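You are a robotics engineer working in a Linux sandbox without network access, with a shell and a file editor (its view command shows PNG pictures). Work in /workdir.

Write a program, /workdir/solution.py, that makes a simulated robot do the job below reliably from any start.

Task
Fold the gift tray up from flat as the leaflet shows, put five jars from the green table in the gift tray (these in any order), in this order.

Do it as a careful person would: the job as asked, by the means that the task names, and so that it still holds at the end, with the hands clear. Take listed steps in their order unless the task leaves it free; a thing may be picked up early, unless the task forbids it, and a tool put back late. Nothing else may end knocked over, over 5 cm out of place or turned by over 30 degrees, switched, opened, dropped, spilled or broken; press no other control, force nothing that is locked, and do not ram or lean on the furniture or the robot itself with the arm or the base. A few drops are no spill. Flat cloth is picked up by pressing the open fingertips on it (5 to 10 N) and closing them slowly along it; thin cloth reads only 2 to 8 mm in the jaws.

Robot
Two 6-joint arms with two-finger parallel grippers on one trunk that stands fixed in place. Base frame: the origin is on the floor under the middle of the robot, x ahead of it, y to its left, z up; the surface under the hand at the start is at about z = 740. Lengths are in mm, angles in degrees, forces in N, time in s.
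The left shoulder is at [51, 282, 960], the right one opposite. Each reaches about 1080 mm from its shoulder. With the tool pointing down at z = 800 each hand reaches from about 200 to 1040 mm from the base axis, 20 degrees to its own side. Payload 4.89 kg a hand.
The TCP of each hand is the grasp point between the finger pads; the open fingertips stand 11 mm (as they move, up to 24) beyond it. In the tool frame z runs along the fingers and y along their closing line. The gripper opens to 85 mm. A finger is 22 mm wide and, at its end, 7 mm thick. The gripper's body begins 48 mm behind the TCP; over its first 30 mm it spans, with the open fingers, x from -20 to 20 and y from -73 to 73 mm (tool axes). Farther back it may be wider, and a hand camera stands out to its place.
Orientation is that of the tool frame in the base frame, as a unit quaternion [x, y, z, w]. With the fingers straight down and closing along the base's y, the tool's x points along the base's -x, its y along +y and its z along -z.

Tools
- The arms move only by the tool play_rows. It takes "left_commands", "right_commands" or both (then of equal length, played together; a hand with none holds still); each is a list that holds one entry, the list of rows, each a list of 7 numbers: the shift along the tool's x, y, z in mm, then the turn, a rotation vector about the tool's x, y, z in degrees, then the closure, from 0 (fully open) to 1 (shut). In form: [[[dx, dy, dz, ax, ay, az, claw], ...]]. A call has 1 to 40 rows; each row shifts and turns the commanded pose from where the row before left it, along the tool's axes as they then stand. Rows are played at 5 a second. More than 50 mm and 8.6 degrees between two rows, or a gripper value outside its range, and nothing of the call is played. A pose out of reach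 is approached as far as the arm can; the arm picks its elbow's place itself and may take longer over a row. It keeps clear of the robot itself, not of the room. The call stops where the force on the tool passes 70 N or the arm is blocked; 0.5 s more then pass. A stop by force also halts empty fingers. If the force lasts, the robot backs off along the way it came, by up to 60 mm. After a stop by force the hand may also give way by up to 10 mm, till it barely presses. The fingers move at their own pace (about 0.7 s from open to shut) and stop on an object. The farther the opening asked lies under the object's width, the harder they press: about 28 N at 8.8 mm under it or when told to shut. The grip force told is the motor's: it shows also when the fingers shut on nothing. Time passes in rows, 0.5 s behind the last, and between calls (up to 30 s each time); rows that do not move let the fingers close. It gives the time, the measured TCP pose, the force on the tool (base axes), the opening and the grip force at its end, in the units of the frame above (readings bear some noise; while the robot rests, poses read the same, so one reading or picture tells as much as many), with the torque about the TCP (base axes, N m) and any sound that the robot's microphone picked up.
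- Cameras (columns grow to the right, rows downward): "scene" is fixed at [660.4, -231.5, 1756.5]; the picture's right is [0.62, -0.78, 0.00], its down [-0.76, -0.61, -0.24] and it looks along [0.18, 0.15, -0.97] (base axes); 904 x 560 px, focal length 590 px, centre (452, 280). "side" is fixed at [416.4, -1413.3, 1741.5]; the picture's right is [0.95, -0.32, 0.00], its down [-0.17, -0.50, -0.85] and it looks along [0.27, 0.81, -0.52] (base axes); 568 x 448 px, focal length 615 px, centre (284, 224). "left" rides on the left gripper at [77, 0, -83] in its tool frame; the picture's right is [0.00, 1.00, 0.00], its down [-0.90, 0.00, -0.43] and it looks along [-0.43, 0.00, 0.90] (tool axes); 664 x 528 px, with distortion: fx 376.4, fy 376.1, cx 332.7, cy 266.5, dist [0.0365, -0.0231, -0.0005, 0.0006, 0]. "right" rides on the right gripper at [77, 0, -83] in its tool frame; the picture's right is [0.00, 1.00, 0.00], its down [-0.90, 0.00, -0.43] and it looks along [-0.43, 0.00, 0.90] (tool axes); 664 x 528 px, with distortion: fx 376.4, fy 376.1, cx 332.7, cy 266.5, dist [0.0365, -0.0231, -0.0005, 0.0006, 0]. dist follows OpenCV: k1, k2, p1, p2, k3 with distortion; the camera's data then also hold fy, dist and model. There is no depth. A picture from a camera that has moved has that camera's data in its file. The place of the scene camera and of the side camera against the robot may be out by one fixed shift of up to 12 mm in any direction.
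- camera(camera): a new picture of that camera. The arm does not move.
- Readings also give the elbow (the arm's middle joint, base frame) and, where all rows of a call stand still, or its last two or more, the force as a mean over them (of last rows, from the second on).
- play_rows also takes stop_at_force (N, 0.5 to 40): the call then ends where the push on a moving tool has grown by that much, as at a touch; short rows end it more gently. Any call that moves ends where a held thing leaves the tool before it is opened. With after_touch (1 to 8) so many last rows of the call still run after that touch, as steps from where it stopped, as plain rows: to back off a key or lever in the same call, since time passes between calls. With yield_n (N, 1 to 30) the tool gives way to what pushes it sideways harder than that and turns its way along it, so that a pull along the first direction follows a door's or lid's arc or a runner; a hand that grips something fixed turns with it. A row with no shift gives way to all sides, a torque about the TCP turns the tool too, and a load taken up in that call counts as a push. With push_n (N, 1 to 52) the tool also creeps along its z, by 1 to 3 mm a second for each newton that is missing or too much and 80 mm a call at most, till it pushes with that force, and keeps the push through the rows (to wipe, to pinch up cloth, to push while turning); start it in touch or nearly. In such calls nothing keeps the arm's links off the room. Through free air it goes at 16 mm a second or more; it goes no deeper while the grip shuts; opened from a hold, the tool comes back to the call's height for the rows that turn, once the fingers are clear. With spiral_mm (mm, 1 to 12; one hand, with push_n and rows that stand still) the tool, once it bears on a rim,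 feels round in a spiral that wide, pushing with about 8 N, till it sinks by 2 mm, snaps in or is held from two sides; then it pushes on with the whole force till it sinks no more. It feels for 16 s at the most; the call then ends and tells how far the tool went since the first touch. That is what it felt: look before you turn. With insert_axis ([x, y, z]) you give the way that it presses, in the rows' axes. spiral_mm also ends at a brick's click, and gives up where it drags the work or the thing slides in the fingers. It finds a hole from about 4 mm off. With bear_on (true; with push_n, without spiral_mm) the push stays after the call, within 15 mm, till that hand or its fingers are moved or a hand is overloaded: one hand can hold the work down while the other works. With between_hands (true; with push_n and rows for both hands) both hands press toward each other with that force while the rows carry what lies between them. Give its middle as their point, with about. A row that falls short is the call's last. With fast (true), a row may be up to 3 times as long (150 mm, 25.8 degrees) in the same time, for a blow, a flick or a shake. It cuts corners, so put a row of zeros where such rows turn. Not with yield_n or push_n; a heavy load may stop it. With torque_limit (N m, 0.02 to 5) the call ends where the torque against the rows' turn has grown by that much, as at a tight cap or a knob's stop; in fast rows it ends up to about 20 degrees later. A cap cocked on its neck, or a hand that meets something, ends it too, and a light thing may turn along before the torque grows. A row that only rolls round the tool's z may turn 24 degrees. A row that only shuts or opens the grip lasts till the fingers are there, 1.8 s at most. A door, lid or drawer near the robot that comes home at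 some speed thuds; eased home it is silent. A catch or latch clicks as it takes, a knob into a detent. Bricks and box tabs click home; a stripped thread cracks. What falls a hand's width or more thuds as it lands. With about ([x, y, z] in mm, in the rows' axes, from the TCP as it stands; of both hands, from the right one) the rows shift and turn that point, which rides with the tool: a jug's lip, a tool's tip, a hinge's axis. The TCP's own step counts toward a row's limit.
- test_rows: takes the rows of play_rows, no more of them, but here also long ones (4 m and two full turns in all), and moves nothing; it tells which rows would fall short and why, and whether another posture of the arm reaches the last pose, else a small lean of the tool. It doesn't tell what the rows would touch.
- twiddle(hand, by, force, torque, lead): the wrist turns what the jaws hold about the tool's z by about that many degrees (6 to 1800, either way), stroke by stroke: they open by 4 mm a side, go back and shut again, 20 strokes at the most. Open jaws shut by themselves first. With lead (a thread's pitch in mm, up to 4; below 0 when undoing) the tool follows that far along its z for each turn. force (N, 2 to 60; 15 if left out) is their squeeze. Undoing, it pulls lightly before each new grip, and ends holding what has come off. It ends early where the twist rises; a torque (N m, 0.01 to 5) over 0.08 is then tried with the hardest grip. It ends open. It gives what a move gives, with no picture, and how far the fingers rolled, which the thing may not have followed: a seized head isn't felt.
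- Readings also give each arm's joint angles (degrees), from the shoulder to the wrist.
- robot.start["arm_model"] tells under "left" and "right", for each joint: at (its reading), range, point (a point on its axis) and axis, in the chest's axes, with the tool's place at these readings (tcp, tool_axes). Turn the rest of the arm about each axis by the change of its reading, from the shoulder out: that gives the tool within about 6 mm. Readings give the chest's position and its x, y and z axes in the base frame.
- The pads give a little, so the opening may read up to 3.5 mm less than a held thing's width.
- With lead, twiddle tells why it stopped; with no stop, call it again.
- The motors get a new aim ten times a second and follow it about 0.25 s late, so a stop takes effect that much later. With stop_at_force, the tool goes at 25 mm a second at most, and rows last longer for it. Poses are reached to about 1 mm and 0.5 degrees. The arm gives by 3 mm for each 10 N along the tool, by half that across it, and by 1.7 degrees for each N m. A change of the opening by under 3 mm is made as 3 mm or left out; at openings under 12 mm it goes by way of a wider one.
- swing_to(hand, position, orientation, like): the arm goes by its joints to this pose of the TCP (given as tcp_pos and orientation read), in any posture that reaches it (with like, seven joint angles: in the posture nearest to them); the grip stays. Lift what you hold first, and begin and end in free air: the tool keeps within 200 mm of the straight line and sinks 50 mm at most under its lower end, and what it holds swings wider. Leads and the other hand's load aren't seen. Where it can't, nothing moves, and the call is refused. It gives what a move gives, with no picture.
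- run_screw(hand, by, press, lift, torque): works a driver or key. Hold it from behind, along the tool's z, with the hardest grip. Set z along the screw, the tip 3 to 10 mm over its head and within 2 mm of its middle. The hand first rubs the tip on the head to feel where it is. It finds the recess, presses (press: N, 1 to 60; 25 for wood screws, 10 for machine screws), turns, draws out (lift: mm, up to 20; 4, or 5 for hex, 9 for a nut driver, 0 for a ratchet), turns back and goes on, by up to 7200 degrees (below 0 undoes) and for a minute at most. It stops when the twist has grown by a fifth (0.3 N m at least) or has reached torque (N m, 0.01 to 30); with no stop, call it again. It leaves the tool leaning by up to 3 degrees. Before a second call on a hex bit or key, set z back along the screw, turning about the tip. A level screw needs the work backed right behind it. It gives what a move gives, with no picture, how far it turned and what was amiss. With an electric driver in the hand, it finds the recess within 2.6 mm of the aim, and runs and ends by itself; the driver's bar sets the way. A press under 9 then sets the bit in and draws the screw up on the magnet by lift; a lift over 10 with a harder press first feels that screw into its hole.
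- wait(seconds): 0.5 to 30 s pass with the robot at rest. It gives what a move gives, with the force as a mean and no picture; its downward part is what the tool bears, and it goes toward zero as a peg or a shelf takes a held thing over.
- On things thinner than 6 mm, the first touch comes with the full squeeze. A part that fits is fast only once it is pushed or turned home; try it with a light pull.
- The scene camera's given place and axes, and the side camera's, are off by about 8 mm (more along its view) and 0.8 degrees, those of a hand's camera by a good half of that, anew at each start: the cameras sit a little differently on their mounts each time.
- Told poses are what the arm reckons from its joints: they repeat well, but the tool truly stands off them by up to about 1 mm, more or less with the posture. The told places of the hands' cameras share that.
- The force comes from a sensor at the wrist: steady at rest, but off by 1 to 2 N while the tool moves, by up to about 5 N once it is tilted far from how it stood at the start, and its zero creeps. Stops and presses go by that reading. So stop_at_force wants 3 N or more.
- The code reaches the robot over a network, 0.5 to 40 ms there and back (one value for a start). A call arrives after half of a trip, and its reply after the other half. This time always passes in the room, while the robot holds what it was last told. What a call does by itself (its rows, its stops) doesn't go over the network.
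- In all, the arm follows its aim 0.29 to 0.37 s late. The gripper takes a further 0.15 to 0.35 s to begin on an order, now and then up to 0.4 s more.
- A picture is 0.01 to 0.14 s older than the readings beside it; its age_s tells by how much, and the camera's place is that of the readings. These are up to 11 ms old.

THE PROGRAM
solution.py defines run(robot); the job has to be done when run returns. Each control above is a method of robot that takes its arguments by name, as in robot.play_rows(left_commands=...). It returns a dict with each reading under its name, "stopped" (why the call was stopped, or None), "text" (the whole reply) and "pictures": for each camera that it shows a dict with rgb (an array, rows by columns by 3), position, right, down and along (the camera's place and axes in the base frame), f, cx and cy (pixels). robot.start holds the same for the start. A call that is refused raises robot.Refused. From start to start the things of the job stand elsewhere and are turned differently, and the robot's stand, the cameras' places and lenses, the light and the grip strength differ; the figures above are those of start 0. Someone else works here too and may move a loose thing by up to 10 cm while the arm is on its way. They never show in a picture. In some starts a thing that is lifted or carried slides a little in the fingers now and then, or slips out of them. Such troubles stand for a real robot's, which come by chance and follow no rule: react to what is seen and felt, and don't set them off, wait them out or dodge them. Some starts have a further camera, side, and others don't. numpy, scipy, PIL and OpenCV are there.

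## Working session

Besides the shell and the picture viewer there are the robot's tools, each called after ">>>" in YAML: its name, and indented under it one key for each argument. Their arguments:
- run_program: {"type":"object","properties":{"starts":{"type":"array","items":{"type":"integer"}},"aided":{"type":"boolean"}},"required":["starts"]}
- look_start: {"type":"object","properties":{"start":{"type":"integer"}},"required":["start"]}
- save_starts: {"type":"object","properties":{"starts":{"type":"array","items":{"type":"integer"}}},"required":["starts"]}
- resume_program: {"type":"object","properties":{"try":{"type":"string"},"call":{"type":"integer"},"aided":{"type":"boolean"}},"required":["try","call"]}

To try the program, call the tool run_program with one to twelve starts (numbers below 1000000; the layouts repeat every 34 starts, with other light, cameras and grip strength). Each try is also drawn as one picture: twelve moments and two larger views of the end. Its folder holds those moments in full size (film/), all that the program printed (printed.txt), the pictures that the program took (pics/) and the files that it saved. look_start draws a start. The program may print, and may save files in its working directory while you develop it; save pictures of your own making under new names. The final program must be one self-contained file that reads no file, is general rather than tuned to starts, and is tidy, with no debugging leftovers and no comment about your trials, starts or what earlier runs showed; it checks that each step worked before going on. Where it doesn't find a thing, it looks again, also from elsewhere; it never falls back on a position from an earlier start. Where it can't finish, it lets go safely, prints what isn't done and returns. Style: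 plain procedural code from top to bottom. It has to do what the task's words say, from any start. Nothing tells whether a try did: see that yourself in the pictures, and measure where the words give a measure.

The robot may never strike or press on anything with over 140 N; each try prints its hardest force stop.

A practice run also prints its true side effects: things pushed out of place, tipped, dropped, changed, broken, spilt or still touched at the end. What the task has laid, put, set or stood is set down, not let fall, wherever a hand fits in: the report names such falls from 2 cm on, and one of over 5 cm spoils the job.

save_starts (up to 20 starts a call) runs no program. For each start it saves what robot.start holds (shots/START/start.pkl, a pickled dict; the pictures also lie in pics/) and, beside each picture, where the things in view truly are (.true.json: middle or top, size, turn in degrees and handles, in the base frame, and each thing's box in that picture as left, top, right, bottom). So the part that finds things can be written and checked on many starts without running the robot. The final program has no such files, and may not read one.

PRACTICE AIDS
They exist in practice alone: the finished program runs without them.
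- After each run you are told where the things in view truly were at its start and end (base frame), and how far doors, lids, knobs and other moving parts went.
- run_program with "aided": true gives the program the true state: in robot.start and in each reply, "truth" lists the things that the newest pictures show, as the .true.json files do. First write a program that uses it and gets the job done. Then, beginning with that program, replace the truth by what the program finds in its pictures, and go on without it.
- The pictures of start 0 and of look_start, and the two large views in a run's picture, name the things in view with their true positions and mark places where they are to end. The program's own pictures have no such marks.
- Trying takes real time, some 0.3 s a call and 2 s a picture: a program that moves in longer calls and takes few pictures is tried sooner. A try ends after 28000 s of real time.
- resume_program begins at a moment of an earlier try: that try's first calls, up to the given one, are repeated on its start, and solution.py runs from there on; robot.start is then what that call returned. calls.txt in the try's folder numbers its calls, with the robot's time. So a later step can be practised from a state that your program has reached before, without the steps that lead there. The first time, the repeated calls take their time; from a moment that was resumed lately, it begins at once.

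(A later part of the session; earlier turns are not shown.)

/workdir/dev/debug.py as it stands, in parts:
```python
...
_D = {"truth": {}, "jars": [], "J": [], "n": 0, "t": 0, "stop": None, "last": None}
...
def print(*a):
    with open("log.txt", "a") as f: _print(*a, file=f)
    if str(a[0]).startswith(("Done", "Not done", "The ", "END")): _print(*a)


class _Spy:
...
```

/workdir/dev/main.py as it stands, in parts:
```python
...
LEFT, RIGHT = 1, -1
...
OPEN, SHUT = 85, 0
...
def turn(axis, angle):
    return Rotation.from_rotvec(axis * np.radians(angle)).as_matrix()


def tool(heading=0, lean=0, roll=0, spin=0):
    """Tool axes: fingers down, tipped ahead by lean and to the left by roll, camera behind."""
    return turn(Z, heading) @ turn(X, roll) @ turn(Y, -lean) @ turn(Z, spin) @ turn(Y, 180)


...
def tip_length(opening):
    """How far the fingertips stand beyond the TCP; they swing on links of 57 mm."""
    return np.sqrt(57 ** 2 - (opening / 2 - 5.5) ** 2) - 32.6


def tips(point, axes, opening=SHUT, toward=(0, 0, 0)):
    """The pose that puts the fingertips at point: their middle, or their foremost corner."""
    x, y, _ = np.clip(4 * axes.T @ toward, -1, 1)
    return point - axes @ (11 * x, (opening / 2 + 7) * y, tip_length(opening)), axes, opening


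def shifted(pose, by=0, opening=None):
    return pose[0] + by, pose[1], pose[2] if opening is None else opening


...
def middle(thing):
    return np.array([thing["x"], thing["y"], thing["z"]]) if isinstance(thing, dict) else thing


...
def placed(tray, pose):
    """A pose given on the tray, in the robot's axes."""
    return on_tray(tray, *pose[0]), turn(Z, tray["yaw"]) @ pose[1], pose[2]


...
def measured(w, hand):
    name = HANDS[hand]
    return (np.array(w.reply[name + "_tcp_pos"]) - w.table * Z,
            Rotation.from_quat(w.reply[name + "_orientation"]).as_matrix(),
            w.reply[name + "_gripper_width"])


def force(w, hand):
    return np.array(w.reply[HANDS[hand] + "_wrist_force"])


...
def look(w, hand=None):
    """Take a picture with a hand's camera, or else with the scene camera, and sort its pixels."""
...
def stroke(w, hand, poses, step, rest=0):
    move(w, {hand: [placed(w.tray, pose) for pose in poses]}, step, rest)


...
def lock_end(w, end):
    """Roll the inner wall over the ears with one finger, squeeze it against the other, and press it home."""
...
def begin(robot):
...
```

```bash
cd /workdir && cat mk && cat dev/debug.py && cat dev/e7.py && ls runs | tail -20
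```

```text
#!/bin/bash
cd /workdir
if [ -z "$1" ]; then cp dev/main.py solution.py; elif [ "$1" = d ]; then cat dev/main.py dev/debug.py > solution.py; else cat dev/main.py dev/debug.py dev/$1.py > solution.py; fi
python3 -m py_compile solution.py


# ======================= DEV ONLY =======================
import time as _time
np.set_printoptions(precision=1, suppress=True, linewidth=220)
_D = {"truth": {}, "jars": [], "J": [], "n": 0, "t": 0, "stop": None, "last": None}


_print = print


def print(*a):
    with open("log.txt", "a") as f: _print(*a, file=f)
    if str(a[0]).startswith(("Done", "Not done", "The ", "END")): _print(*a)


class _Spy:
    def __init__(s, r): s.r = r; s.start = r.start; s.Refused = r.Refused; s.note(r.start)
    def note(s, rep):
        t = rep.get("truth")
        if "time_s" in rep: _D["t"] = rep["time_s"]
        if rep.get("stopped") and "as was asked" not in rep["stopped"] and ("left the tool" not in rep["stopped"] or _D["w"].carrier): print("   !", _D["n"], rep["stopped"][:110], rep.get("left_tcp_pos"), rep.get("right_tcp_pos"))
        if rep.get("heard"): print("   heard", _D["n"], rep["heard"])
        if "short" in rep.get("text", "")[:400]: print("   short", _D["n"], rep["text"][:300])
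        if t:
            if isinstance(t, dict): t = t.get("things", t)
            _D["jars"] = [np.array(x["centre"]) for x in t if x["name"] == "jar"]
            _D["J"] = [x for x in t if x["name"] == "jar"]
            for x in t: _D["truth"][x["name"]] = x
        return rep
    def __getattr__(s, n):
        f = getattr(s.r, n)
        def g(**k):
            _D["n"] += 1
            return s.note(f(**k))
        return g


def _ang():
    return " ".join(f"{''.join(q[0] for q in n.split()[2:])}={x['now']:.0f}" for n, x in sorted(_D["truth"].items()) if "now" in x and abs(x["now"]) > 1)


def _wrap(name, after=None):
    f = globals()[name]
    def g(w, *a, **k):
        n0 = _D["n"]
        r = f(w, *a, **k)
        print(f"[{n0}-{_D['n']} {_D['t']:.0f}s] {name}", after(w, a, r) if after else "")
        return r
    globals()[name] = g


def _tray(w, a, r):
    g = _D["truth"].get("gift tray"); f = r[1]
    s = f"{f['x']:.0f},{f['y']:.0f},{f['yaw']:.1f} " + ",".join(f"{v:.0f}" for k, v in f.items() if isinstance(k, tuple) and v not in (0, 90))
    if g: s += f" err {f['x'] - g['centre'][0]:.1f},{f['y'] - g['centre'][1]:.1f},{(f['yaw'] - g['yaw']) % 180 - 90:.1f}"
    return s


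def _j(j): return f"{j['x']:.0f},{j['y']:.0f}" + (f"L{j['yaw']:.0f}" if "yaw" in j else "")


_wrap("stand_up")
_wrap("see_tray", _tray)
_wrap("find_edge", lambda w, a, r: f"{w.edge['x']:.0f} {w.edge['yaw']:.1f}")
_wrap("calibrate", lambda w, a, r: w.camera_error)
_wrap("survey", lambda w, a, r: " ".join(_j(j) for j in w.jars))
_wrap("drag", lambda w, a, r: f"table {w.table:.1f}")
_wrap("slide", lambda w, a, r: r)
_wrap("take_jar", lambda w, a, r: f"{r and _j(r)} w={measured(w, a[0])[2]}")
_wrap("move_jar", lambda w, a, r: f"{r} {a[1]} " + " ".join(f"{j['centre'][0]:.0f},{j['centre'][1]:.0f}" + (f"/{j['centre'][2]-740:.0f}T{j['tilt']}" if j["tilt"] > 3 else "") for j in _D["J"]))
_wrap("lower_jar", lambda w, a, r: f"{w.goal[w.carrier][0][2]:.1f} w={measured(w, w.carrier)[2]}")
for _n in ("raise_wall", "fold_ears", "raise_end", "lock_end"): _wrap(_n, lambda w, a, r: _ang())
_run = run
_begin = begin


def begin(robot):
    _D["w"] = _begin(robot)
    return _D["w"]


def run(robot):
    _run(_Spy(robot))
    print("END", _ang())


def _fine():
    return " ".join(f"{''.join(q[0] for q in n.split()[2:])}={x['now']:.1f}" for n, x in sorted(_D["truth"].items()) if "now" in x and abs(x["now"]) > 1)


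def run(robot):
    w = begin(_Spy(robot))
    w.table = 740.9
    w.edge = {"x": 612, "y": 0, "z": 0, "yaw": -0.4}
    w.tray.update(x=659, y=-0.3, yaw=-0.7)
    end = LEFT
    park(w, end)
    print(hold_down(w, -end, 8, 55), force(w, -end))
    def poses(way):
        return [tips((0, end * (b + opening / 2), z), tool(), opening) for b, z, opening in way]
    way = [(235, 55, 54), (200, 60, 54), (170, 75, 54), (140, 88, 54), (112, 90, 54), (92, 84, 54),
           (78, 70, 54), (73, 56, 54), (74, 42, 50), (80, 30, 43), (88, 20, 34), (88, 12, 34),
           (92, 8, 30), (96, 7, 26), (100, 7, 21), (104, 7, 17), (108, 7, 13), (115, 7, SHUT)]
    travel(w, {end: placed(w.tray, poses(way)[0])})
    for p, pose in zip(way, poses(way)):
        stroke(w, end, [pose], 5, rest=3)
        print(p, force(w, end), measured(w, end)[2], force(w, -end), _D["truth"]["gift tray"]["centre"], _D["truth"]["gift tray"]["yaw"], _fine())
        if p[1] in (56, 30, 8): look(w, end)
    look(w, end)
019_start0
020_start0
021_start1
021_start2
021_start3
021_start4
021_start5
021_start6
021_start7
021_start8
022_start8
023_start16
023_start24
023_start25
023_start28
023_start29
023_start4
023_start5
023_start7
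024_start7
```

```bash
cd /workdir && sed -n 355,645p dev/main.py
```

```text
    return match(view, view.lid_like, [lid]) + match(view, view.jar_like, [whole])


def fitted(view, score, thing, steps):
    """The thing with the values named in steps adjusted so that its silhouette matches best."""
    def changed(by):
        return {**thing, **{key: thing[key] + step * count for (key, step), count in zip(steps.items(), by)}}

    best = np.zeros(len(steps))
    for size in (4, 1.5, -1):
        simplex = best + size * np.eye(len(steps) + 1, len(steps), -1)
        best = minimize(lambda by: by @ by / 4 - score(view, changed(by)), best, method="Nelder-Mead",
                        options={"initial_simplex": simplex, "xatol": 0.1, "fatol": 2, "maxfev": 500}).x
    return changed(best)


def tray_fits(view, tray):
    """Whether the tray is well in view at this place, with card inside its outline and table outside."""
    inside = silhouette(view, tray_shapes(tray)) > 0
    rim = inside & grown(~inside, 10) & view.usable
    ring = grown(inside, 10) & ~inside & view.usable
    return ((inside & view.usable).sum() > 0.4 * inside.sum() and ring.sum() > 2000
            and view.green[rim].mean() < 0.15 and view.green[ring].mean() > 0.75)


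def tray_in(view, tray):
    """The tray as this view shows it, sought from its last place and then all over; or None."""
    steps = {"x": 2, "y": 2, "yaw": 0.6} if view.calibrated else {"x": 2, "y": 2, "z": 2, "yaw": 0.6}
    steps.update({key: 2 for key, angle in tray.items() if isinstance(key, tuple) and angle not in (FLAT, SQUARE)})
    found = fitted(view, tray_match, tray, steps)
    if not tray_fits(view, found):
        guesses = [{**tray, "x": tray["x"] + x, "y": tray["y"] + y, "yaw": yaw} for x, y, yaw in
                   itertools.product(range(-150, 151, 50), range(-200, 201, 50), range(-80, 81, 20))]
        guess = max(guesses, key=lambda guess: tray_match(view, guess))
        guess = fitted(view, tray_match, guess, {"x": 8, "y": 8, "yaw": 3})
        found = fitted(view, tray_match, guess, steps)
    return found if tray_fits(view, found) else None


def jar_fits(view, jar):
    """Whether the whole jar is in view at this place."""
    inside = silhouette(view, jar_shapes(jar)) > 0
    return (inside.sum() > 100 and inside[1:-1, 1:-1].sum() == inside.sum() and view.usable[inside].mean() > 0.75
            and view.amber[inside].mean() > 0.3 and view.green[inside].mean() < 0.15)


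def jars_in(view):
    """The jars that this view shows, standing or lying."""
    jars = []
    spots = ground(view, 0.75 * JAR_HEIGHT)
    scale = (spots - view.eye) @ view.axes[2] / view.focal[0]
    amber = cv2.medianBlur(grown(view.amber, 2).astype(np.uint8), 7) * (distance(spots, view.eye) < 900)
    for _ in range(4 * JARS):
        depth = cv2.distanceTransform(amber, cv2.DIST_L2, 3) * scale
        row, column = np.unravel_index(depth.argmax(), view.size)
        if depth[row, column] < JAR_RADIUS / 3:
            break
        guess = {"x": spots[row, column, 0], "y": spots[row, column, 1], "z": 0}
        fits = [fitted(view, jar_match, guess, {"x": 2, "y": 2})]
        fits += [fitted(view, jar_match, {**guess, "yaw": yaw}, {"x": 2, "y": 2, "yaw": 6}) for yaw in (0, 120, 240)]
        jar = max(fits, key=lambda jar: jar_match(view, jar) * (0.9 if lying(jar) else 1))
        if jar_fits(view, jar) and all(distance(jar, other) > 35 for other in jars):
            jars.append(jar)
        amber[grown(silhouette(view, jar_shapes(jar)), 3) | (distance(spots, guess) < JAR_RADIUS / 2)] = 0
    return jars


def edge_in(view):
    """The near edge of the green table, as its place ahead of the robot and its slant; or None."""
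    spots = view.spots[~grown(~view.green, 2)]
    strips = [(y, spots[np.abs(spots[:, 1] - y) < 5, 0]) for y in range(-240, 241, 10)]
    front = np.array([(y, np.partition(xs, 10)[10] - 3) for y, xs in strips if len(xs) > 200])
    if len(front) < 20:
        return None
    lines = [np.polyfit(*front[[i, j]].T, 1) for i, j in itertools.combinations(range(0, len(front), 3), 2)]
    near = max((np.abs(np.polyval(line, front[:, 0]) - front[:, 1]) < 2 for line in lines), key=np.sum)
    slope, x = np.polyfit(*front[near].T, 1)
    if near.sum() < 15 or x < view.spots[0, view.size[1] // 2, 0] + 15:
        return None
    return {"x": x, "y": 0, "z": 0, "yaw": -np.degrees(np.arctan(slope))}


# ---------------------------------------------------------------- finding things

def look_down(w, hand, at, back=70, height=380, lean=0, spin=0):
    """Look at a place on the table from a camera that stands back from it."""
    park(w, -hand)
    axes = tool(spin, lean)
    position = middle(at) + turn(Z, spin) @ (-back, 0, height) - axes @ CAMERA
    travel(w, {hand: in_reach(hand, (position, axes, OPEN))})
    return look(w, hand)


def find_edge(w):
    for hand, x in ((RIGHT, 640), (LEFT, 640), (RIGHT, 540)):
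        w.edge = edge_in(look_down(w, hand, x * X, back=0, height=360, lean=-12))
        if w.edge:
            return
    raise Trouble("the table's edge was not found")


def see_tray(w, hand=RIGHT):
    """Bring the tray's place up to date; returns the view and the tray as fitted to it."""
    for hand in (hand, hand, -hand, None, hand, -hand):
        if hand:
            view = look_down(w, hand, w.tray)
        else:
            park(w, LEFT, RIGHT)
            view = look(w)
        found = tray_in(view, w.tray)
        if found:
            moved = distance(found, w.tray)
            w.tray.update(x=found["x"], y=found["y"], yaw=found["yaw"])
            if hand and moved < 40:
                return view, found
    raise Trouble("the tray was not found")


def calibrate(w, hand):
    """Find how a camera sits off its told place: seen from both sides, the blank shifts by twice that."""
    spins = (0, -160 * hand, 0)
    for _ in range(TRIES):
        seen = [tray_in(look_down(w, hand, w.tray, spin=spin), w.tray) for spin in spins]
        if all(seen) and distance(seen[0], seen[2]) < 2:
            shift = middle(seen[1]) - middle(seen[0])
            error = np.linalg.lstsq(tool(spins[0]) - tool(spins[1]), shift, rcond=1e-6)[0]
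            w.camera_error[hand] = error + Z * np.mean([tray["z"] for tray in seen])
            return
        see_tray(w, hand)
    raise Trouble("the blank could not be seen from both sides")


def in_tray(w, jar):
    a, b, _ = (middle(jar) - middle(w.tray)) @ turn(Z, w.tray["yaw"])
    return w.folded and abs(a) < WALL_CREASE and abs(b) < END_CREASE


def survey(w, wanted):
    """Find the jars on the table, from more places while fewer than wanted show."""
    jars = []

    def add(view):
        jars.extend([jar for jar in jars_in(view)
                     if not in_tray(w, jar) and all(distance(jar, other) > 50 for other in jars)])

    park(w, LEFT, RIGHT)
    w.overview = {hand: look(w, hand) for hand in HANDS}
    for view in w.overview.values():
        add(view)
    if len(jars) < wanted:
        add(look(w))
    for hand, y in itertools.product(HANDS, (130, 480)):
        if len(jars) < wanted:
            add(look_down(w, hand, np.array([700., hand * y, 0]), height=400, lean=5))
    w.jars = jars


# ---------------------------------------------------------------- jars

def room_for_fingers(point, across, span, obstacle):
    """How far an obstacle is from the line along which the fingers close on point."""
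    return distance(obstacle, point + across * np.clip((middle(obstacle) - point) @ across, -span, span))


def jar_grip(w, hand, jar):
    """The pose for taking a jar, with the fingers turned away from other jars, the tray and the leaflet."""
    heading, lean = arm_to(hand, jar)
    opening = 60 if in_tray(w, jar) else 70
    if lying(jar):
        axes = tool(heading, max(lean - 8, 0), spin=(jar["yaw"] - heading + 90) % 180 - 90)
        return middle(jar) + turn(Z, jar["yaw"]) @ (8, 0, 28), axes, opening
    view = w.overview[hand]
    tall = view.spots[grown(~grown(~view.pale, 3), 3)]
    obstacles = [(other, JAR_RADIUS) for other in w.jars + [on_tray(w.tray, *place) for place in w.packed]]
    obstacles += [(spot, 10) for spot in tall[distance(tall, jar) < 120][::5]]
    obstacles += [(on_tray(w.tray, a * WALL_CREASE, b * END_CREASE), 8) for part in np.linspace(-1, 1, 17)
                  for side in (-1, 1) for a, b in ((part, side), (side, part))]

    def merit(swing):
        across = turn(Z, heading + swing) @ Y
        room = [room_for_fingers(middle(jar), across, 45, spot) - radius for spot, radius in obstacles]
        return min([45] + room) - abs(swing) * (0.05 + lean / 100)

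    swing = max(range(-90, 91, 15) if lean < 3 else range(-30, 31, 10), key=merit)
    axes = tool(heading + swing, min(lean / np.cos(np.radians(min(abs(swing), 30))), 42))
    return middle(jar) + 48 * Z, axes, opening


def drawn_in(w, pose):
    """The pose brought in from beside the leaflet, to where a hand can cross the table."""
    return shifted(pose, -X * max(0, pose[0][0] - w.edge["x"] - 230))


def draw_back(w, hand):
    move(w, {hand: [shifted(w.goal[hand], -75 * w.goal[hand][1] @ Z)]}, step=20)
    travel(w, {hand: in_reach(hand, drawn_in(w, raised(w.goal[hand])))})


def take_jar(w, hand, jar):
    """Grip the jar that is about there; returns it as seen from close by, or None if that failed."""
    w.jars = [other for other in w.jars if other is not jar]
    park(w, -hand)
    for _ in range(TRIES):
        position, axes, _ = jar_grip(w, hand, jar)
        hover = position - 105 * axes @ Z, axes, OPEN
        if distance(w.goal[hand][0], hover[0]) > 150:
            travel(w, {hand: drawn_in(w, hover)})
        travel(w, {hand: hover})
        seen = min(jars_in(look(w, hand)), key=lambda other: distance(other, jar), default=None)
        if not seen or distance(seen, jar) > 45:
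            break
        jar, pose = seen, jar_grip(w, hand, seen)
        if distance(pose[0], position) < 15 and (axes @ X) @ (pose[1] @ X) > 0.9:
            move(w, {hand: [shifted(pose, (pose[0][2] - 100) * pose[1] @ Z)]}, step=20, rest=1)
            if not feel(w, {hand: pose}) and 35 < grip(w, hand, SHUT) < 48:
                w.carrier, w.level = hand, pose[0][2]
                return jar
            grip(w, hand, pose[2])
            break
    draw_back(w, hand)
    w.missed.append(jar)
    return None


def lower_jar(w):
    """Lower the held jar till it touches; True if it is then down on the table or on the tray's floor."""
    hand = w.carrier
    feel(w, {hand: shifted(w.goal[hand], Z * (w.level - 12 - w.goal[hand][0][2]))})
    return w.goal[hand][0][2] < w.level + 25 and measured(w, hand)[2] > 30


def let_go(w):
    hand, w.carrier = w.carrier, None
    grip(w, hand, 2 * JAR_RADIUS + 10)
    draw_back(w, hand)


def carry_jar(w, place, heading=None):
    """Set the held jar down at place; False if it slipped out, or the place was taken and it was put back."""
    hand = w.carrier
    start = shifted(w.goal[hand], (JAR_HEIGHT + 18) * Z)
    swing = 0 if heading is None else heading - heading_of(start[1])
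    above = np.array([*place[:2], start[0][2]]), turn(Z, swing) @ start[1], SHUT
    for up, there in ((start, above), (above, start)):
        if not (move(w, {hand: [up]}, step=15) and move(w, {hand: [drawn_in(w, start), there]}, step=25, rest=2)):
            return False
        if lower_jar(w):
            return there is above
        if measured(w, hand)[2] < 30:
            return False
    raise Trouble("a jar could not be set down")


def stand_up(w, jar):
    """Lay the held jar crosswise, grip it anew aslant from its lid's side, and turn it upright."""
    hand, heading = w.carrier, heading_of(w.goal[w.carrier][1])
    spin = np.copysign(90, heading)
    lid_side = np.sign(np.sin(np.radians(jar["yaw"] + spin - heading)))
    if not carry_jar(w, free_spot(w, jar, [w.tray], span=120), spin):
        return
    # the lean is less where it brings the camera near the table
    position = w.goal[hand][0]
    aslant, upright = (tool(roll=roll * lid_side - 7 * np.sign(spin), spin=spin) for roll in (-45, 45))
    w.carrier = None
    grip(w, hand, 58)
    move(w, {hand: [(position, aslant, 58)]}, rest=2)
    if 35 < grip(w, hand, SHUT) < 48:
        w.level = JAR_HEIGHT / 2 + 8
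        w.carrier = hand
        if move(w, {hand: [(position + 25 * Z, aslant, SHUT), (position + 30 * Z, upright, SHUT)]}, step=10, rest=2):
            lower_jar(w)
    w.carrier = hand


def move_jar(w, jar, place, into_tray=False):
    """Bring a jar to place; True if it was set down there.  One that lies is only stood up for the tray."""
    w.hand = LEFT if jar["y"] > 0 else RIGHT
    jar = take_jar(w, w.hand, jar)
    if not jar:
        return False
    if into_tray and lying(jar):
        done = stand_up(w, jar)
    else:
        done = carry_jar(w, place, w.tray["yaw"] if into_tray else None)
    let_go(w)
    return bool(done)


def room_around(thing, trays):
    """How far a thing is from the unfolded blank, and the hands at its ends, in any of these places."""
    outline = np.array([(a * side, b * end) for a, b in ((130, 115), (112, 187), (71, 232))
```

```bash
cd /workdir && cat runs/023_start7/log.txt | tail -30; sed -n 205,240p runs/023_start7/calls.txt; cat runs/024_start7/log.txt; ls runs/023_start7/ runs/023_start7/film
```

```text
[106-122 286s] raise_wall bw=83 fw=80 lbe=-10 lfe=-10 rbe=-10 rfe=-10
[122-124 288s] see_tray 656,-3,0.1 80,-12,-12,77,-9,-9 err -1.7,-1.3,0.1
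[124-130 307s] slide True
[130-132 311s] see_tray 736,-2,-0.8 82,-9,-8,79,-9,-9 err -0.5,-2.1,-0.8
[146-149 365s] see_tray 737,-2,-0.8 74,-9,75,-8 err -0.3,-2.0,-0.8
[122-149 365s] fold_ears bw=75 fw=75 lbe=82 lfe=78 rbe=-10 rfe=-10
[149-151 367s] see_tray 737,-2,-0.8 74,-9,75,-9 err -0.4,-1.7,-0.8
[164-167 418s] see_tray 736,-2,-0.8 75,76 err -0.7,-1.6,-0.8
[149-167 418s] fold_ears bw=75 fw=76 lbe=82 lfe=78 rbe=82 rfe=81
[167-169 419s] see_tray 737,-2,-0.8 74,76 err -0.3,-1.8,-0.8
[169-175 438s] slide True
[175-177 442s] see_tray 657,-1,-0.8 84,75 err -1.1,-1.6,-0.8
[189-192 486s] see_tray 657,-1,-0.3 46,83,75 err -0.7,-1.6,-0.3
[167-192 486s] raise_end bw=81 fw=76 lbe=82 lfe=78 liw=1 low=43 lwt=1 rbe=82 rfe=81
[192-194 488s] see_tray 658,-0,-0.3 44,84,76 err -0.3,-1.3,-0.3
[205-208 527s] see_tray 659,-0,-0.7 48,45,82,75 err -0.3,-1.1,-0.7
[192-208 527s] raise_end bw=80 fw=76 lbe=82 lfe=78 liw=1 low=43 lwt=1 rbe=82 rfe=81 riw=1 row=93 rwt=1
[208-210 529s] see_tray 659,-0,-0.7 47,45,83,75 err -0.3,-1.4,-0.7
[228-231 580s] see_tray 652,-20,-1.0 79,66,69,75 err -7.4,-20.5,-1.0
[249-252 640s] see_tray 650,-29,-1.0 74,71,66,73 err -9.0,-29.7,-1.0
[252-255 643s] survey 979,457 843,399 995,252 1048,-306 821,-301
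[255-261 661s] slide True
[261-263 664s] see_tray 651,25,0.2 89,46,80,76 err -4.9,-3.6,0.2
[263-266 668s] survey 979,457 843,399 995,252 1048,-306 821,-301
[266-272 685s] slide True
[272-274 689s] see_tray 647,-9,-0.1 81,60,67,71 err -9.5,-14.0,-0.1
[274-280 705s] slide True
[280-282 709s] see_tray 651,9,-0.2 87,46,76,78 err -4.2,-4.1,-0.2
Not done: the tray is not fully folded and holds 0 of the 5 jars (an end wall did not lock).
END bw=78 fw=84 lbe=82 lfe=79 liw=1 low=38 lwt=1 rbe=82 rfe=82 riw=33 row=51 rwt=57
205 520.4 s play_rows
206 523.4 s play_rows
207 527.2 s play_rows
208 527.2 s camera
209 529.1 s play_rows
210 529.1 s camera
211 533.5 s play_rows
212 537.7 s play_rows
213 540.3 s play_rows
214 543.3 s play_rows
215 552.7 s play_rows
216 555.3 s play_rows
217 556.7 s play_rows
218 558.1 s play_rows
219 559.5 s play_rows
220 560.9 s play_rows
221 562.9 s play_rows
222 564.3 s play_rows
223 566.8 s play_rows
224 567.6 s play_rows
225 569.4 s play_rows
226 570.8 s play_rows
227 571.7 s play_rows
228 573.5 s play_rows
229 576.7 s play_rows
230 580.5 s play_rows
231 580.5 s camera
232 584.8 s play_rows
233 589.0 s play_rows
234 590.8 s play_rows
235 593.8 s play_rows
236 603.2 s play_rows
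237 605.0 s play_rows
238 606.4 s play_rows
239 607.8 s play_rows
240 609.2 s play_rows
True [-2.3 -0.4 24.8]
(235, 55, 54) [-0.2 -0.6  0. ] 54.2 [-2.7 -0.5 24.9] [659.0, 1.0, 741.0] 90.0 bw=79.9 fw=75.8 lbe=81.7 lfe=78.2 liw=1.4 low=42.9 lwt=1.4 rbe=81.6 rfe=81.0 riw=1.4 rwt=1.4
(200, 60, 54) [-0.4 -0.2 -0.1] 54.2 [-2.2 -0.3 24.6] [659.0, 1.0, 741.0] 90.0 bw=79.9 fw=75.8 lbe=81.7 lfe=78.2 liw=1.4 low=42.8 lwt=1.4 rbe=81.6 rfe=81.0 riw=1.4 row=53.2 rwt=1.4
(170, 75, 54) [-1.   0.1 -0.4] 53.9 [-1.9 -0.5 24.6] [659.0, 1.0, 741.0] 90.0 bw=79.6 fw=75.8 lbe=81.7 lfe=78.2 liw=1.4 low=42.8 lwt=1.4 rbe=81.6 rfe=81.0 riw=2.0 row=70.2 rwt=2.4
(140, 88, 54) [-0.5  0.1 -0.4] 53.9 [-2.  -0.4 24.8] [659.0, 1.0, 741.0] 90.0 bw=79.6 fw=75.8 lbe=81.7 lfe=78.2 liw=1.4 low=42.8 lwt=1.4 rbe=88.5 rfe=88.1 riw=3.1 row=84.9 rwt=3.7
(112, 90, 54) [0.3 1.8 0.2] 53.9 [-2.1 -0.3 24.7] [659.0, 1.0, 741.0] 90.0 bw=79.6 fw=75.8 lbe=81.7 lfe=78.2 liw=1.4 low=42.8 lwt=1.4 rbe=106.7 rfe=102.1 riw=9.6 row=93.1 rwt=11.4
(92, 84, 54) [0.  2.2 0.5] 55.2 [-2.1 -0.4 24.9] [659.0, 1.0, 741.0] 90.0 bw=79.6 fw=75.8 lbe=81.7 lfe=78.2 liw=1.4 low=42.8 lwt=1.4 rbe=119.4 rfe=108.0 riw=12.7 row=94.4 rwt=22.3
(78, 70, 54) [0.1 1.6 2. ] 55.5 [-1.9 -0.2 24.8] [659.0, 1.0, 741.0] 90.0 bw=79.6 fw=75.8 lbe=81.7 lfe=78.2 liw=1.4 low=42.8 lwt=1.4 rbe=119.3 rfe=107.9 riw=13.0 row=94.3 rwt=44.8
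(73, 56, 54) [ 0.1 -1.   3.9] 56.7 [-2.  -0.6 24.7] [659.0, 1.0, 741.0] 90.0 bw=79.6 fw=78.3 lbe=81.7 lfe=78.2 liw=1.4 low=42.8 lwt=1.4 rbe=105.8 rfe=107.4 riw=13.0 row=93.0 rwt=61.6
(74, 42, 50) [-1.6 -2.   7.6] 53.6 [-2.  -0.1 24.2] [659.0, 1.0, 741.0] 90.0 bw=79.6 fw=84.2 lbe=81.7 lfe=80.1 liw=1.4 low=40.5 lwt=1.4 rbe=101.5 rfe=103.6 riw=14.0 row=91.3 rwt=79.0
(80, 30, 43) [-0.3  1.4  7.9] 46.8 [-1.9 -0.4 24.3] [659.0, 1.0, 741.0] 90.0 bw=79.6 fw=86.9 lbe=83.0 lfe=83.0 liw=1.4 low=39.6 lwt=1.4 rbe=92.3 rfe=92.2 riw=21.4 row=90.5 rwt=99.0
(88, 20, 34) [0.1 2.5 5.4] 34.4 [-2.2 -0.4 24.6] [659.0, 1.0, 741.0] 90.0 bw=79.6 fw=86.9 lbe=83.0 lfe=83.0 liw=1.4 low=39.6 lwt=1.4 rbe=90.9 rfe=90.9 riw=43.9 row=90.5 rwt=98.2
(88, 12, 34) [ 0.9 -2.1  2.2] 34.4 [-2.7 -2.2 29. ] [659.0, -1.0, 741.0] 90.0 bw=79.6 fw=86.8 lbe=83.0 lfe=83.0 liw=1.4 low=39.6 lwt=1.4 rbe=89.8 rfe=89.8 riw=50.3 row=90.2 rwt=98.7
(92, 8, 30) [-1.  -2.5  2.3] 30.7 [-2.2 -1.9 28.7] [659.0, -1.0, 741.0] 90.0 bw=79.6 fw=86.8 lbe=83.0 lfe=83.0 liw=1.4 low=39.6 lwt=1.4 rbe=89.8 rfe=89.8 riw=56.6 row=90.2 rwt=99.0
(96, 7, 26) [-0.6 -6.   3.4] 26.7 [-2.5 -1.9 28.5] [659.0, -1.0, 741.0] 90.0 bw=79.6 fw=86.8 lbe=83.0 lfe=83.0 liw=1.4 low=39.6 lwt=1.4 rbe=89.6 rfe=89.6 riw=60.4 row=89.4 rwt=98.2
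(100, 7, 21) [-1.  -7.2  3.8] 25.1 [-2.4 -2.  28.5] [659.0, 0.0, 741.0] 90.0 bw=79.6 fw=86.8 lbe=82.9 lfe=82.9 liw=1.4 low=39.6 lwt=1.4 rbe=89.5 rfe=89.5 riw=65.0 row=88.8 rwt=95.4
(104, 7, 17) [ 0.3 -9.7  3.7] 21.7 [-2.2 -1.7 28.8] [659.0, 0.0, 741.0] 90.0 bw=79.6 fw=86.6 lbe=82.8 lfe=82.8 liw=1.4 low=39.6 lwt=1.4 rbe=89.5 rfe=89.5 riw=80.0 row=88.7 rwt=85.1
(108, 7, 13) [-0.4 -8.   3.4] 16.7 [-2.1 -1.6 28.6] [659.0, 0.0, 741.0] 90.0 bw=79.6 fw=86.6 lbe=82.8 lfe=82.7 liw=1.4 low=39.6 lwt=1.4 rbe=89.6 rfe=89.6 riw=96.0 row=89.0 rwt=74.9
(115, 7, 0) [ 0.6 -0.3  6. ] 9.3 [-2.1 -1.5 29. ] [659.0, 0.0, 741.0] 90.0 bw=79.6 fw=86.4 lbe=82.6 lfe=82.5 liw=1.4 low=39.6 lwt=1.4 rbe=89.7 rfe=89.7 riw=108.3 row=89.9 rwt=71.8
runs/023_start7/:
calls.txt
film
film.png
log.txt
pics
printed.txt
solution.py

runs/023_start7/film:
00_0s.png
01_26s.png
02_63s.png
03_97s.png
04_123s.png
05_167s.png
06_237s.png
07_303s.png
08_381s.png
09_474s.png
10_661s.png
11_764s.png
```

```bash
cd /workdir && cat > dev/e8.py <<'EOF'


def _fine():
    return " ".join(f"{''.join(q[0] for q in n.split()[2:])}={x['now']:.1f}" for n, x in sorted(_D["truth"].items()) if "now" in x and abs(x["now"]) > 1 and n.split()[2][0] in _D.get("only", "blfr"))


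_move = move


def move(w, ways, step=40, rest=0, **options):
    r = _move(w, ways, step, rest, **options)
    if _D.get("verbose"):
        h = _D["verbose"]
        p = measured(w, h)
        tip = (p[0] + p[1] @ Z * tip_length(p[2]) - middle(w.tray)) @ turn(Z, w.tray["yaw"])
        g = _D["truth"].get("gift tray", {})
        print(_D["n"], f"{_D['t']:.1f}", "tip", tip, "w", p[2], "F", force(w, h), "hold", force(w, -h), g.get("centre"), _fine(), w.reply["stopped"] or "")
    return r


def run(robot):
    w = begin(_Spy(robot))
    w.table = 740.9
    w.edge = {"x": 612, "y": 0, "z": 0, "yaw": -0.4}
    w.tray.update(x=659, y=-0.3, yaw=-0.7)
    global bring_tray, TRIES
    bring_tray = lambda w, d: None
    TRIES = 1
    _D["verbose"] = LEFT
    try:
        lock_end(w, LEFT)
    except Trouble as t:
        print("Not done", t)
    look(w, LEFT)
EOF
./mk e8; grep -n "drag\|find_edge\|calibrate" runs/023_start7/log.txt
```

```text
1:[0-3 5s] find_edge 612 -0.4
14:[45-52 101s] drag table 740.6
16:[55-61 120s] drag table 740.9
18:[64-71 144s] calibrate {1: array([-0.2,  4.6, -6.7])}
19:[71-78 162s] calibrate {1: array([-0.2,  4.6, -6.7]), -1: array([-3.6, -1.4,  4. ])}
```

>>> resume_program:
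  try: "023_start7"
  call: 209
  aided: true

```text
start 7: the program ran to its end; ended at 584 s after 25 calls; force stops 0; side effects: none; picture: runs/025_start7/film.png
truly, at the start (base frame, mm): gift tray middle [826.0, 88.0, 741.0], turned -96.0 degrees; jar middle [1056.0, -302.0, 769.0], turned -96.0 degrees; gift tray inside top [830.0, 88.0, 743.0], turned -96.0 degrees; jar middle [825.0, -226.0, 769.0], turned -86.0 degrees; jar middle [855.0, 341.0, 769.0], turned -111.0 degrees; jar middle [982.0, 458.0, 769.0], turned -97.0 degrees; jar middle [997.0, 251.0, 769.0], turned -121.0 degrees; gift tray left front ear middle [739.0, 247.0, 741.0], turned to 0.0 degrees (shut 90.0, open 0.0); gift tray right front ear middle [710.0, -50.0, 741.0], turned to 0.0 degrees (shut 90.0, open 0.0); gift tray left inner wall middle [846.0, 292.0, 741.0], turned to 0.0 degrees (shut 90.0, open 0.0); gift tray left wall top middle [843.0, 263.0, 741.0], turned to 0.0 degrees (shut 90.0, open 0.0); gift tray left outer wall middle [840.0, 233.0, 741.0], turned to 0.0 degrees (shut 90.0, open 0.0); gift tray right inner wall middle [806.0, -115.0, 741.0], turned to 0.0 degrees (shut 90.0, open 0.0); gift tray front wall middle [723.0, 99.0, 741.0], turned to 0.0 degrees (shut 90.0, open 0.0); gift tray right wall top middle [809.0, -86.0, 741.0], turned to 0.0 degrees (shut 90.0, open 0.0); gift tray right outer wall middle [812.0, -56.0, 741.0], turned to 0.0 degrees (shut 90.0, open 0.0)
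truly, at the end (base frame, mm): gift tray middle [659.0, 1.0, 741.0], turned 90.0 degrees; jar middle [823.0, -298.0, 769.0], turned -86.0 degrees; gift tray inside top [655.0, 2.0, 743.0], turned 90.0 degrees; jar middle [846.0, 400.0, 769.0], turned -111.0 degrees; jar middle [997.0, 251.0, 769.0], turned -121.0 degrees; jar middle [982.0, 458.0, 769.0], turned -97.0 degrees; jar middle [1056.0, -302.0, 769.0], turned -96.0 degrees; gift tray right wall top middle [660.0, 117.0, 795.0], turned to 89.4 degrees (shut 90.0, open 0.0); gift tray right inner wall middle [660.0, 113.0, 768.0], turned to 89.8 degrees (shut 90.0, open 0.0); gift tray right outer wall middle [660.0, 120.0, 768.0], turned to 89.4 degrees (shut 90.0, open 0.0); gift tray right back ear middle [617.0, 117.0, 769.0], turned to 89.6 degrees (shut 90.0, open 0.0); gift tray right front ear middle [704.0, 116.0, 769.0], turned to 89.6 degrees (shut 90.0, open 0.0); gift tray left front ear middle [702.0, -118.0, 769.0], turned to 82.9 degrees (shut 90.0, open 0.0); gift tray left back ear middle [615.0, -117.0, 769.0], turned to 83.1 degrees (shut 90.0, open 0.0); gift tray front wall middle [737.0, 1.0, 768.0], turned to 86.9 degrees (shut 90.0, open 0.0); gift tray left wall top middle [658.0, -161.0, 777.0], turned to 1.3 degrees (shut 90.0, open 0.0)
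truly, parts that move: gift tray left front ear turns from 90 (shut) to 0 (open) degrees: 0 at the start, 0 to 82.9 on the way, 82.9 at the end; gift tray right front ear turns from 90 (shut) to 0 (open) degrees: 0 at the start, 0 to 93.1 on the way, 89.6 at the end; gift tray left inner wall turns from 90 (shut) to 0 (open) degrees: 0 at the start, 0 to 1.4 on the way, 1.4 at the end; gift tray left wall top turns from 90 (shut) to 0 (open) degrees: 0 at the start, 0 to 1.4 on the way, 1.3 at the end; gift tray left outer wall turns from 90 (shut) to 0 (open) degrees: 0 at the start, 0 to 42.9 on the way, 38.9 at the end; gift tray right inner wall turns from 90 (shut) to 0 (open) degrees: 0 at the start, 0 to 109.2 on the way, 89.8 at the end; gift tray front wall turns from 90 (shut) to 0 (open) degrees: 0 at the start, 0 to 86.9 on the way, 86.9 at the end; gift tray right wall top turns from 90 (shut) to 0 (open) degrees: 0 at the start, 0 to 97.8 on the way, 89.4 at the end
```

```bash
cd /workdir && cut -c1-260 runs/025_start7/log.txt; cat runs/025_start7/calls.txt | tail -28 | tr '\n' ';'
```

```text
1 530.7 tip [-39.  340.5 379.2] w 85.2 F [-0.2 -0.6  1. ] hold [ 0.8 -0.1  0.3] [659.0, 1.0, 741.0] bw=79.9 fw=75.8 lbe=81.7 lfe=78.2 liw=1.4 rbe=81.6 rfe=81.0 riw=1.4 rwt=1.4 
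2 534.7 tip [-38.9 340.6 379.2] w 85.2 F [-0.3 -0.2  1. ] hold [1. 0. 1.] [659.0, 1.0, 741.0] bw=79.9 fw=75.8 lbe=81.7 lfe=78.2 liw=1.4 low=42.9 lwt=1.4 rbe=81.6 rfe=81.0 riw=1.4 rwt=1.4 
3 539.0 tip [-39.  340.5 379.3] w 85.2 F [0.  0.3 1. ] hold [1.3 0.  1.7] [659.0, 1.0, 741.0] bw=79.9 fw=75.8 lbe=81.7 lfe=78.2 liw=1.4 low=42.9 lwt=1.4 rbe=81.6 rfe=81.0 riw=1.4 rwt=1.4 stopped in row 19 (right hand): the force on the tool changed by as much 
4 540.8 tip [-39.6 339.2 379.9] w 85.2 F [ 0.  -0.3  0. ] hold [-2.3 -0.4 24.8] [659.0, 1.0, 741.0] bw=79.9 fw=75.8 lbe=81.7 lfe=78.2 liw=1.4 low=42.9 lwt=1.4 rbe=81.6 rfe=81.0 riw=1.4 rwt=1.4 
5 543.8 tip [ -0.9 261.   55.4] w 54.2 F [-0.6 -0.5  0. ] hold [-2.5 -0.6 24.7] [659.0, 1.0, 741.0] bw=79.9 fw=75.8 lbe=81.7 lfe=78.2 liw=1.4 low=42.9 lwt=1.4 rbe=81.6 rfe=81.0 riw=1.4 rwt=1.4 
7 555.6 tip [ -0.5 103.4  14.4] w 35.3 F [-0.9  0.5  3.4] hold [-2.1 -0.4 24.9] [659.0, 1.0, 741.0] bw=79.9 fw=85.9 lbe=82.1 lfe=82.1 liw=1.4 low=40.1 lwt=1.4 rbe=89.8 rfe=89.8 riw=48.0 row=90.3 rwt=97.6 
9 558.3 tip [ -0.1 107.9   9. ] w 28.8 F [-2.  -1.6  2.1] hold [-2.5  2.7 27.5] [659.0, 2.0, 741.0] bw=79.9 fw=85.9 lbe=82.0 lfe=82.0 liw=1.4 low=40.0 lwt=1.4 rbe=89.5 rfe=89.5 riw=58.7 row=89.0 rwt=97.8 
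9 558.3 tip [ -0.1 107.9   9. ] w 28.8 F [-2.  -1.6  2.1] hold [-2.5  2.7 27.5] [659.0, 2.0, 741.0] bw=79.9 fw=85.9 lbe=82.0 lfe=82.0 liw=1.4 low=40.0 lwt=1.4 rbe=89.5 rfe=89.5 riw=58.7 row=89.0 rwt=97.8 
10 559.7 tip [  0.1 109.1   7.7] w 26.4 F [-0.2 -4.6  2. ] hold [-2.5  2.6 27.8] [659.0, 2.0, 741.0] bw=79.9 fw=86.0 lbe=82.0 lfe=82.0 liw=1.4 low=40.0 lwt=1.4 rbe=89.5 rfe=89.5 riw=61.7 row=88.9 rwt=97.8 
11 561.1 tip [  0.2 109.8   7.7] w 24.5 F [-1.3 -5.4  2. ] hold [-2.4  3.2 27.4] [659.0, 2.0, 741.0] bw=79.9 fw=85.5 lbe=81.8 lfe=81.6 liw=1.4 low=40.0 lwt=1.4 rbe=89.5 rfe=89.5 riw=70.3 row=88.8 rwt=91.6 
12 562.5 tip [  0.1 111.7   8. ] w 21.1 F [ 0.5 -5.6  1.9] hold [-2.2  3.  27.5] [659.0, 2.0, 741.0] bw=79.9 fw=85.3 lbe=81.8 lfe=81.3 liw=1.4 low=40.0 lwt=1.4 rbe=89.5 rfe=89.5 riw=82.9 row=88.7 rwt=83.2 
13 563.9 tip [  0.5 113.4   8. ] w 17.1 F [ 1.4 -6.3  2.5] hold [-2.2  2.7 27.7] [659.0, 2.0, 741.0] bw=79.9 fw=85.3 lbe=81.8 lfe=81.3 liw=1.4 low=40.0 lwt=1.4 rbe=89.5 rfe=89.5 riw=94.6 row=89.0 rwt=75.7 
14 565.7 tip [  0.2 117.2   8.2] w 9.3 F [-0.9  0.4  4.4] hold [-2.2  2.8 27.4] [659.0, 2.0, 741.0] bw=79.9 fw=85.2 lbe=81.8 lfe=81.1 liw=1.4 low=40.0 lwt=1.4 rbe=89.8 rfe=89.8 riw=109.2 row=90.2 rwt=70.9 
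15 568.4 tip [ -0.3 117.2   9.5] w 30.4 F [-0.2 -0.9 -0.4] hold [-1.9  2.6 27.5] [659.0, 2.0, 741.0] bw=79.9 fw=85.1 lbe=81.8 lfe=81.1 liw=1.4 low=40.0 lwt=1.4 rbe=89.6 rfe=89.6 riw=101.1 row=89.6 rwt=77.9 
16 570.8 tip [  0.4 114.3  70.9] w 30.4 F [-0.5 -0.9  0.4] hold [-2.4  2.4 27.5] [659.0, 2.0, 741.0] bw=79.9 fw=85.1 lbe=81.8 lfe=81.1 liw=1.4 low=40.0 lwt=1.4 rbe=89.6 rfe=89.6 riw=100.5 row=89.6 rwt=78.6 
17 572.9 tip [  0.7 114.6  69.8] w 0.0 F [-0.6 -0.7  0.1] hold [-2.   2.6 27.7] [659.0, 2.0, 741.0] bw=79.9 fw=85.1 lbe=81.7 lfe=81.0 liw=1.4 low=40.0 lwt=1.4 rbe=89.6 rfe=89.6 riw=100.3 row=89.6 rwt=78.7 
   heard 18 click, click
18 574.5 tip [  0.5 114.4  55.6] w 0.0 F [-0.5 -0.7  0.8] hold [ 0.  -1.1  3.1] [659.0, 2.0, 741.0] bw=79.9 fw=86.5 lbe=82.6 lfe=82.5 liw=1.4 low=39.2 lwt=1.4 rbe=89.6 rfe=89.6 riw=96.3 row=89.5 rwt=82.9 stopped in row 5 (left hand): the force on the tool chan
19 576.5 tip [  0.4 113.4  54.4] w 0.0 F [-7.  -1.2 20. ] hold [ 0.2  1.3 27.2] [659.0, 2.0, 741.0] bw=79.9 fw=86.8 lbe=83.0 lfe=82.8 liw=1.4 low=38.9 lwt=1.4 rbe=89.8 rfe=89.8 riw=89.9 row=90.3 rwt=89.3 
20 578.1 tip [  0.1 113.8  71.5] w 0.0 F [-0.7 -0.7 -0.3] hold [-0.8  1.1 27.8] [659.0, 2.0, 741.0] bw=79.9 fw=86.9 lbe=83.0 lfe=82.9 liw=1.4 low=38.9 lwt=1.4 rbe=89.6 rfe=89.6 riw=89.8 row=89.4 rwt=89.4 
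21 579.3 tip [  0.1 114.4 126. ] w 0.0 F [-0.7 -1.1  0.2] hold [-0.6  1.4 27.9] [659.0, 2.0, 741.0] bw=87.0 fw=86.9 lbe=83.1 lfe=82.9 liw=1.4 low=38.9 lwt=1.3 rbe=89.6 rfe=89.6 riw=89.8 row=89.4 rwt=89.4 
23 581.5 tip [  0.6 114.4 125.7] w 0.0 F [-0.7 -0.8  0.2] hold [1. 0. 0.] [659.0, 1.0, 741.0] bw=87.0 fw=86.9 lbe=83.1 lfe=82.9 liw=1.4 low=38.9 lwt=1.3 rbe=89.6 rfe=89.6 riw=89.8 row=89.4 rwt=89.4 
23 581.5 tip [  0.6 114.4 125.7] w 0.0 F [-0.7 -0.8  0.2] hold [1. 0. 0.] [659.0, 1.0, 741.0] bw=87.0 fw=86.9 lbe=83.1 lfe=82.9 liw=1.4 low=38.9 lwt=1.3 rbe=89.6 rfe=89.6 riw=89.8 row=89.4 rwt=89.4 
24 583.9 tip [ -0.4 114.1 126.2] w 0.0 F [-0.5 -0.4 -0.1] hold [1.5 0.4 0.9] [659.0, 1.0, 741.0] bw=87.0 fw=86.9 lbe=83.1 lfe=82.9 liw=1.4 low=38.9 lwt=1.3 rbe=89.6 rfe=89.6 riw=89.8 row=89.4 rwt=89.4 
[0-24 584s] lock_end bw=87 fw=87 lbe=83 lfe=83 liw=1 low=39 lwt=1 rbe=90 rfe=90 riw=90 row=89 rwt=89
207 527.2 s play_rows;208 527.2 s camera;209 529.1 s play_rows;210 530.7 s play_rows;211 534.7 s play_rows;212 539.0 s play_rows;213 540.8 s play_rows;214 543.8 s play_rows;215 553.1 s play_rows;216 555.6 s play_rows;217 557.1 s play_rows;218 558.3 s play_rows;219 559.7 s play_rows;220 561.1 s play_rows;221 562.5 s play_rows;222 563.9 s play_rows;223 565.7 s play_rows;224 568.4 s play_rows;225 570.8 s play_rows;226 572.9 s play_rows;227 574.5 s play_rows;228 576.5 s play_rows;229 578.1 s play_rows;230 579.3 s play_rows;231 580.7 s play_rows;232 581.5 s play_rows;233 583.9 s play_rows;234 583.9 s camera;
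```

```bash
cd /workdir && cat > dev/e10.py <<'EOF'


def _fine():
    return " ".join(f"{''.join(q[0] for q in n.split()[2:])}={x['now']:.1f}" for n, x in sorted(_D["truth"].items()) if "now" in x and abs(x["now"]) > 1 and n.split()[2][0] in _D.get("only", "blfr"))


_move = move


def _state(w, h):
    p = measured(w, h)
    tip = (p[0] + p[1] @ Z * tip_length(p[2]) - middle(w.tray)) @ turn(Z, w.tray["yaw"])
    g = _D["truth"].get("gift tray", {})
    print(_D["n"], f"{_D['t']:.1f}", "tip", tip, "w", p[2], "F", force(w, h), "hold", force(w, -h), g.get("centre"), _fine(), (w.reply.get("stopped") or "")[:60])


def move(w, ways, step=40, rest=0, **options):
    r = _move(w, ways, step, rest, **options)
    if _D.get("verbose"):
        _state(w, _D["verbose"])
    return r


def run(robot):
    w = begin(_Spy(robot))
    w.table = 740.9
    w.edge = {"x": 612, "y": 0, "z": 0, "yaw": -0.4}
    w.tray.update(x=659, y=-0.3, yaw=-0.7)
    end = LEFT
    _D["verbose"] = LEFT
    def poses(way):
        return [tips((0, end * (b + opening / 2), z), tool(), opening) for b, z, opening in way]
    w.aim[LEFT] = w.goal[LEFT] = placed(w.tray, poses([(88, 12, 34)])[0])
    w.aim[RIGHT] = w.goal[RIGHT] = shifted(measured(w, RIGHT), opening=50)
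    _state(w, LEFT)
    home = poses([(92, 8, 30), (96, 7, 26), (100, 7, 21), (104, 7, 17), (108, 7, 13), (115, 7, SHUT)])
    for pose in home:
        stroke(w, end, [pose], 5, rest=3)
    look(w, LEFT); look(w, RIGHT); look(w)
EOF
./mk e10
```

```text
(no output)
```

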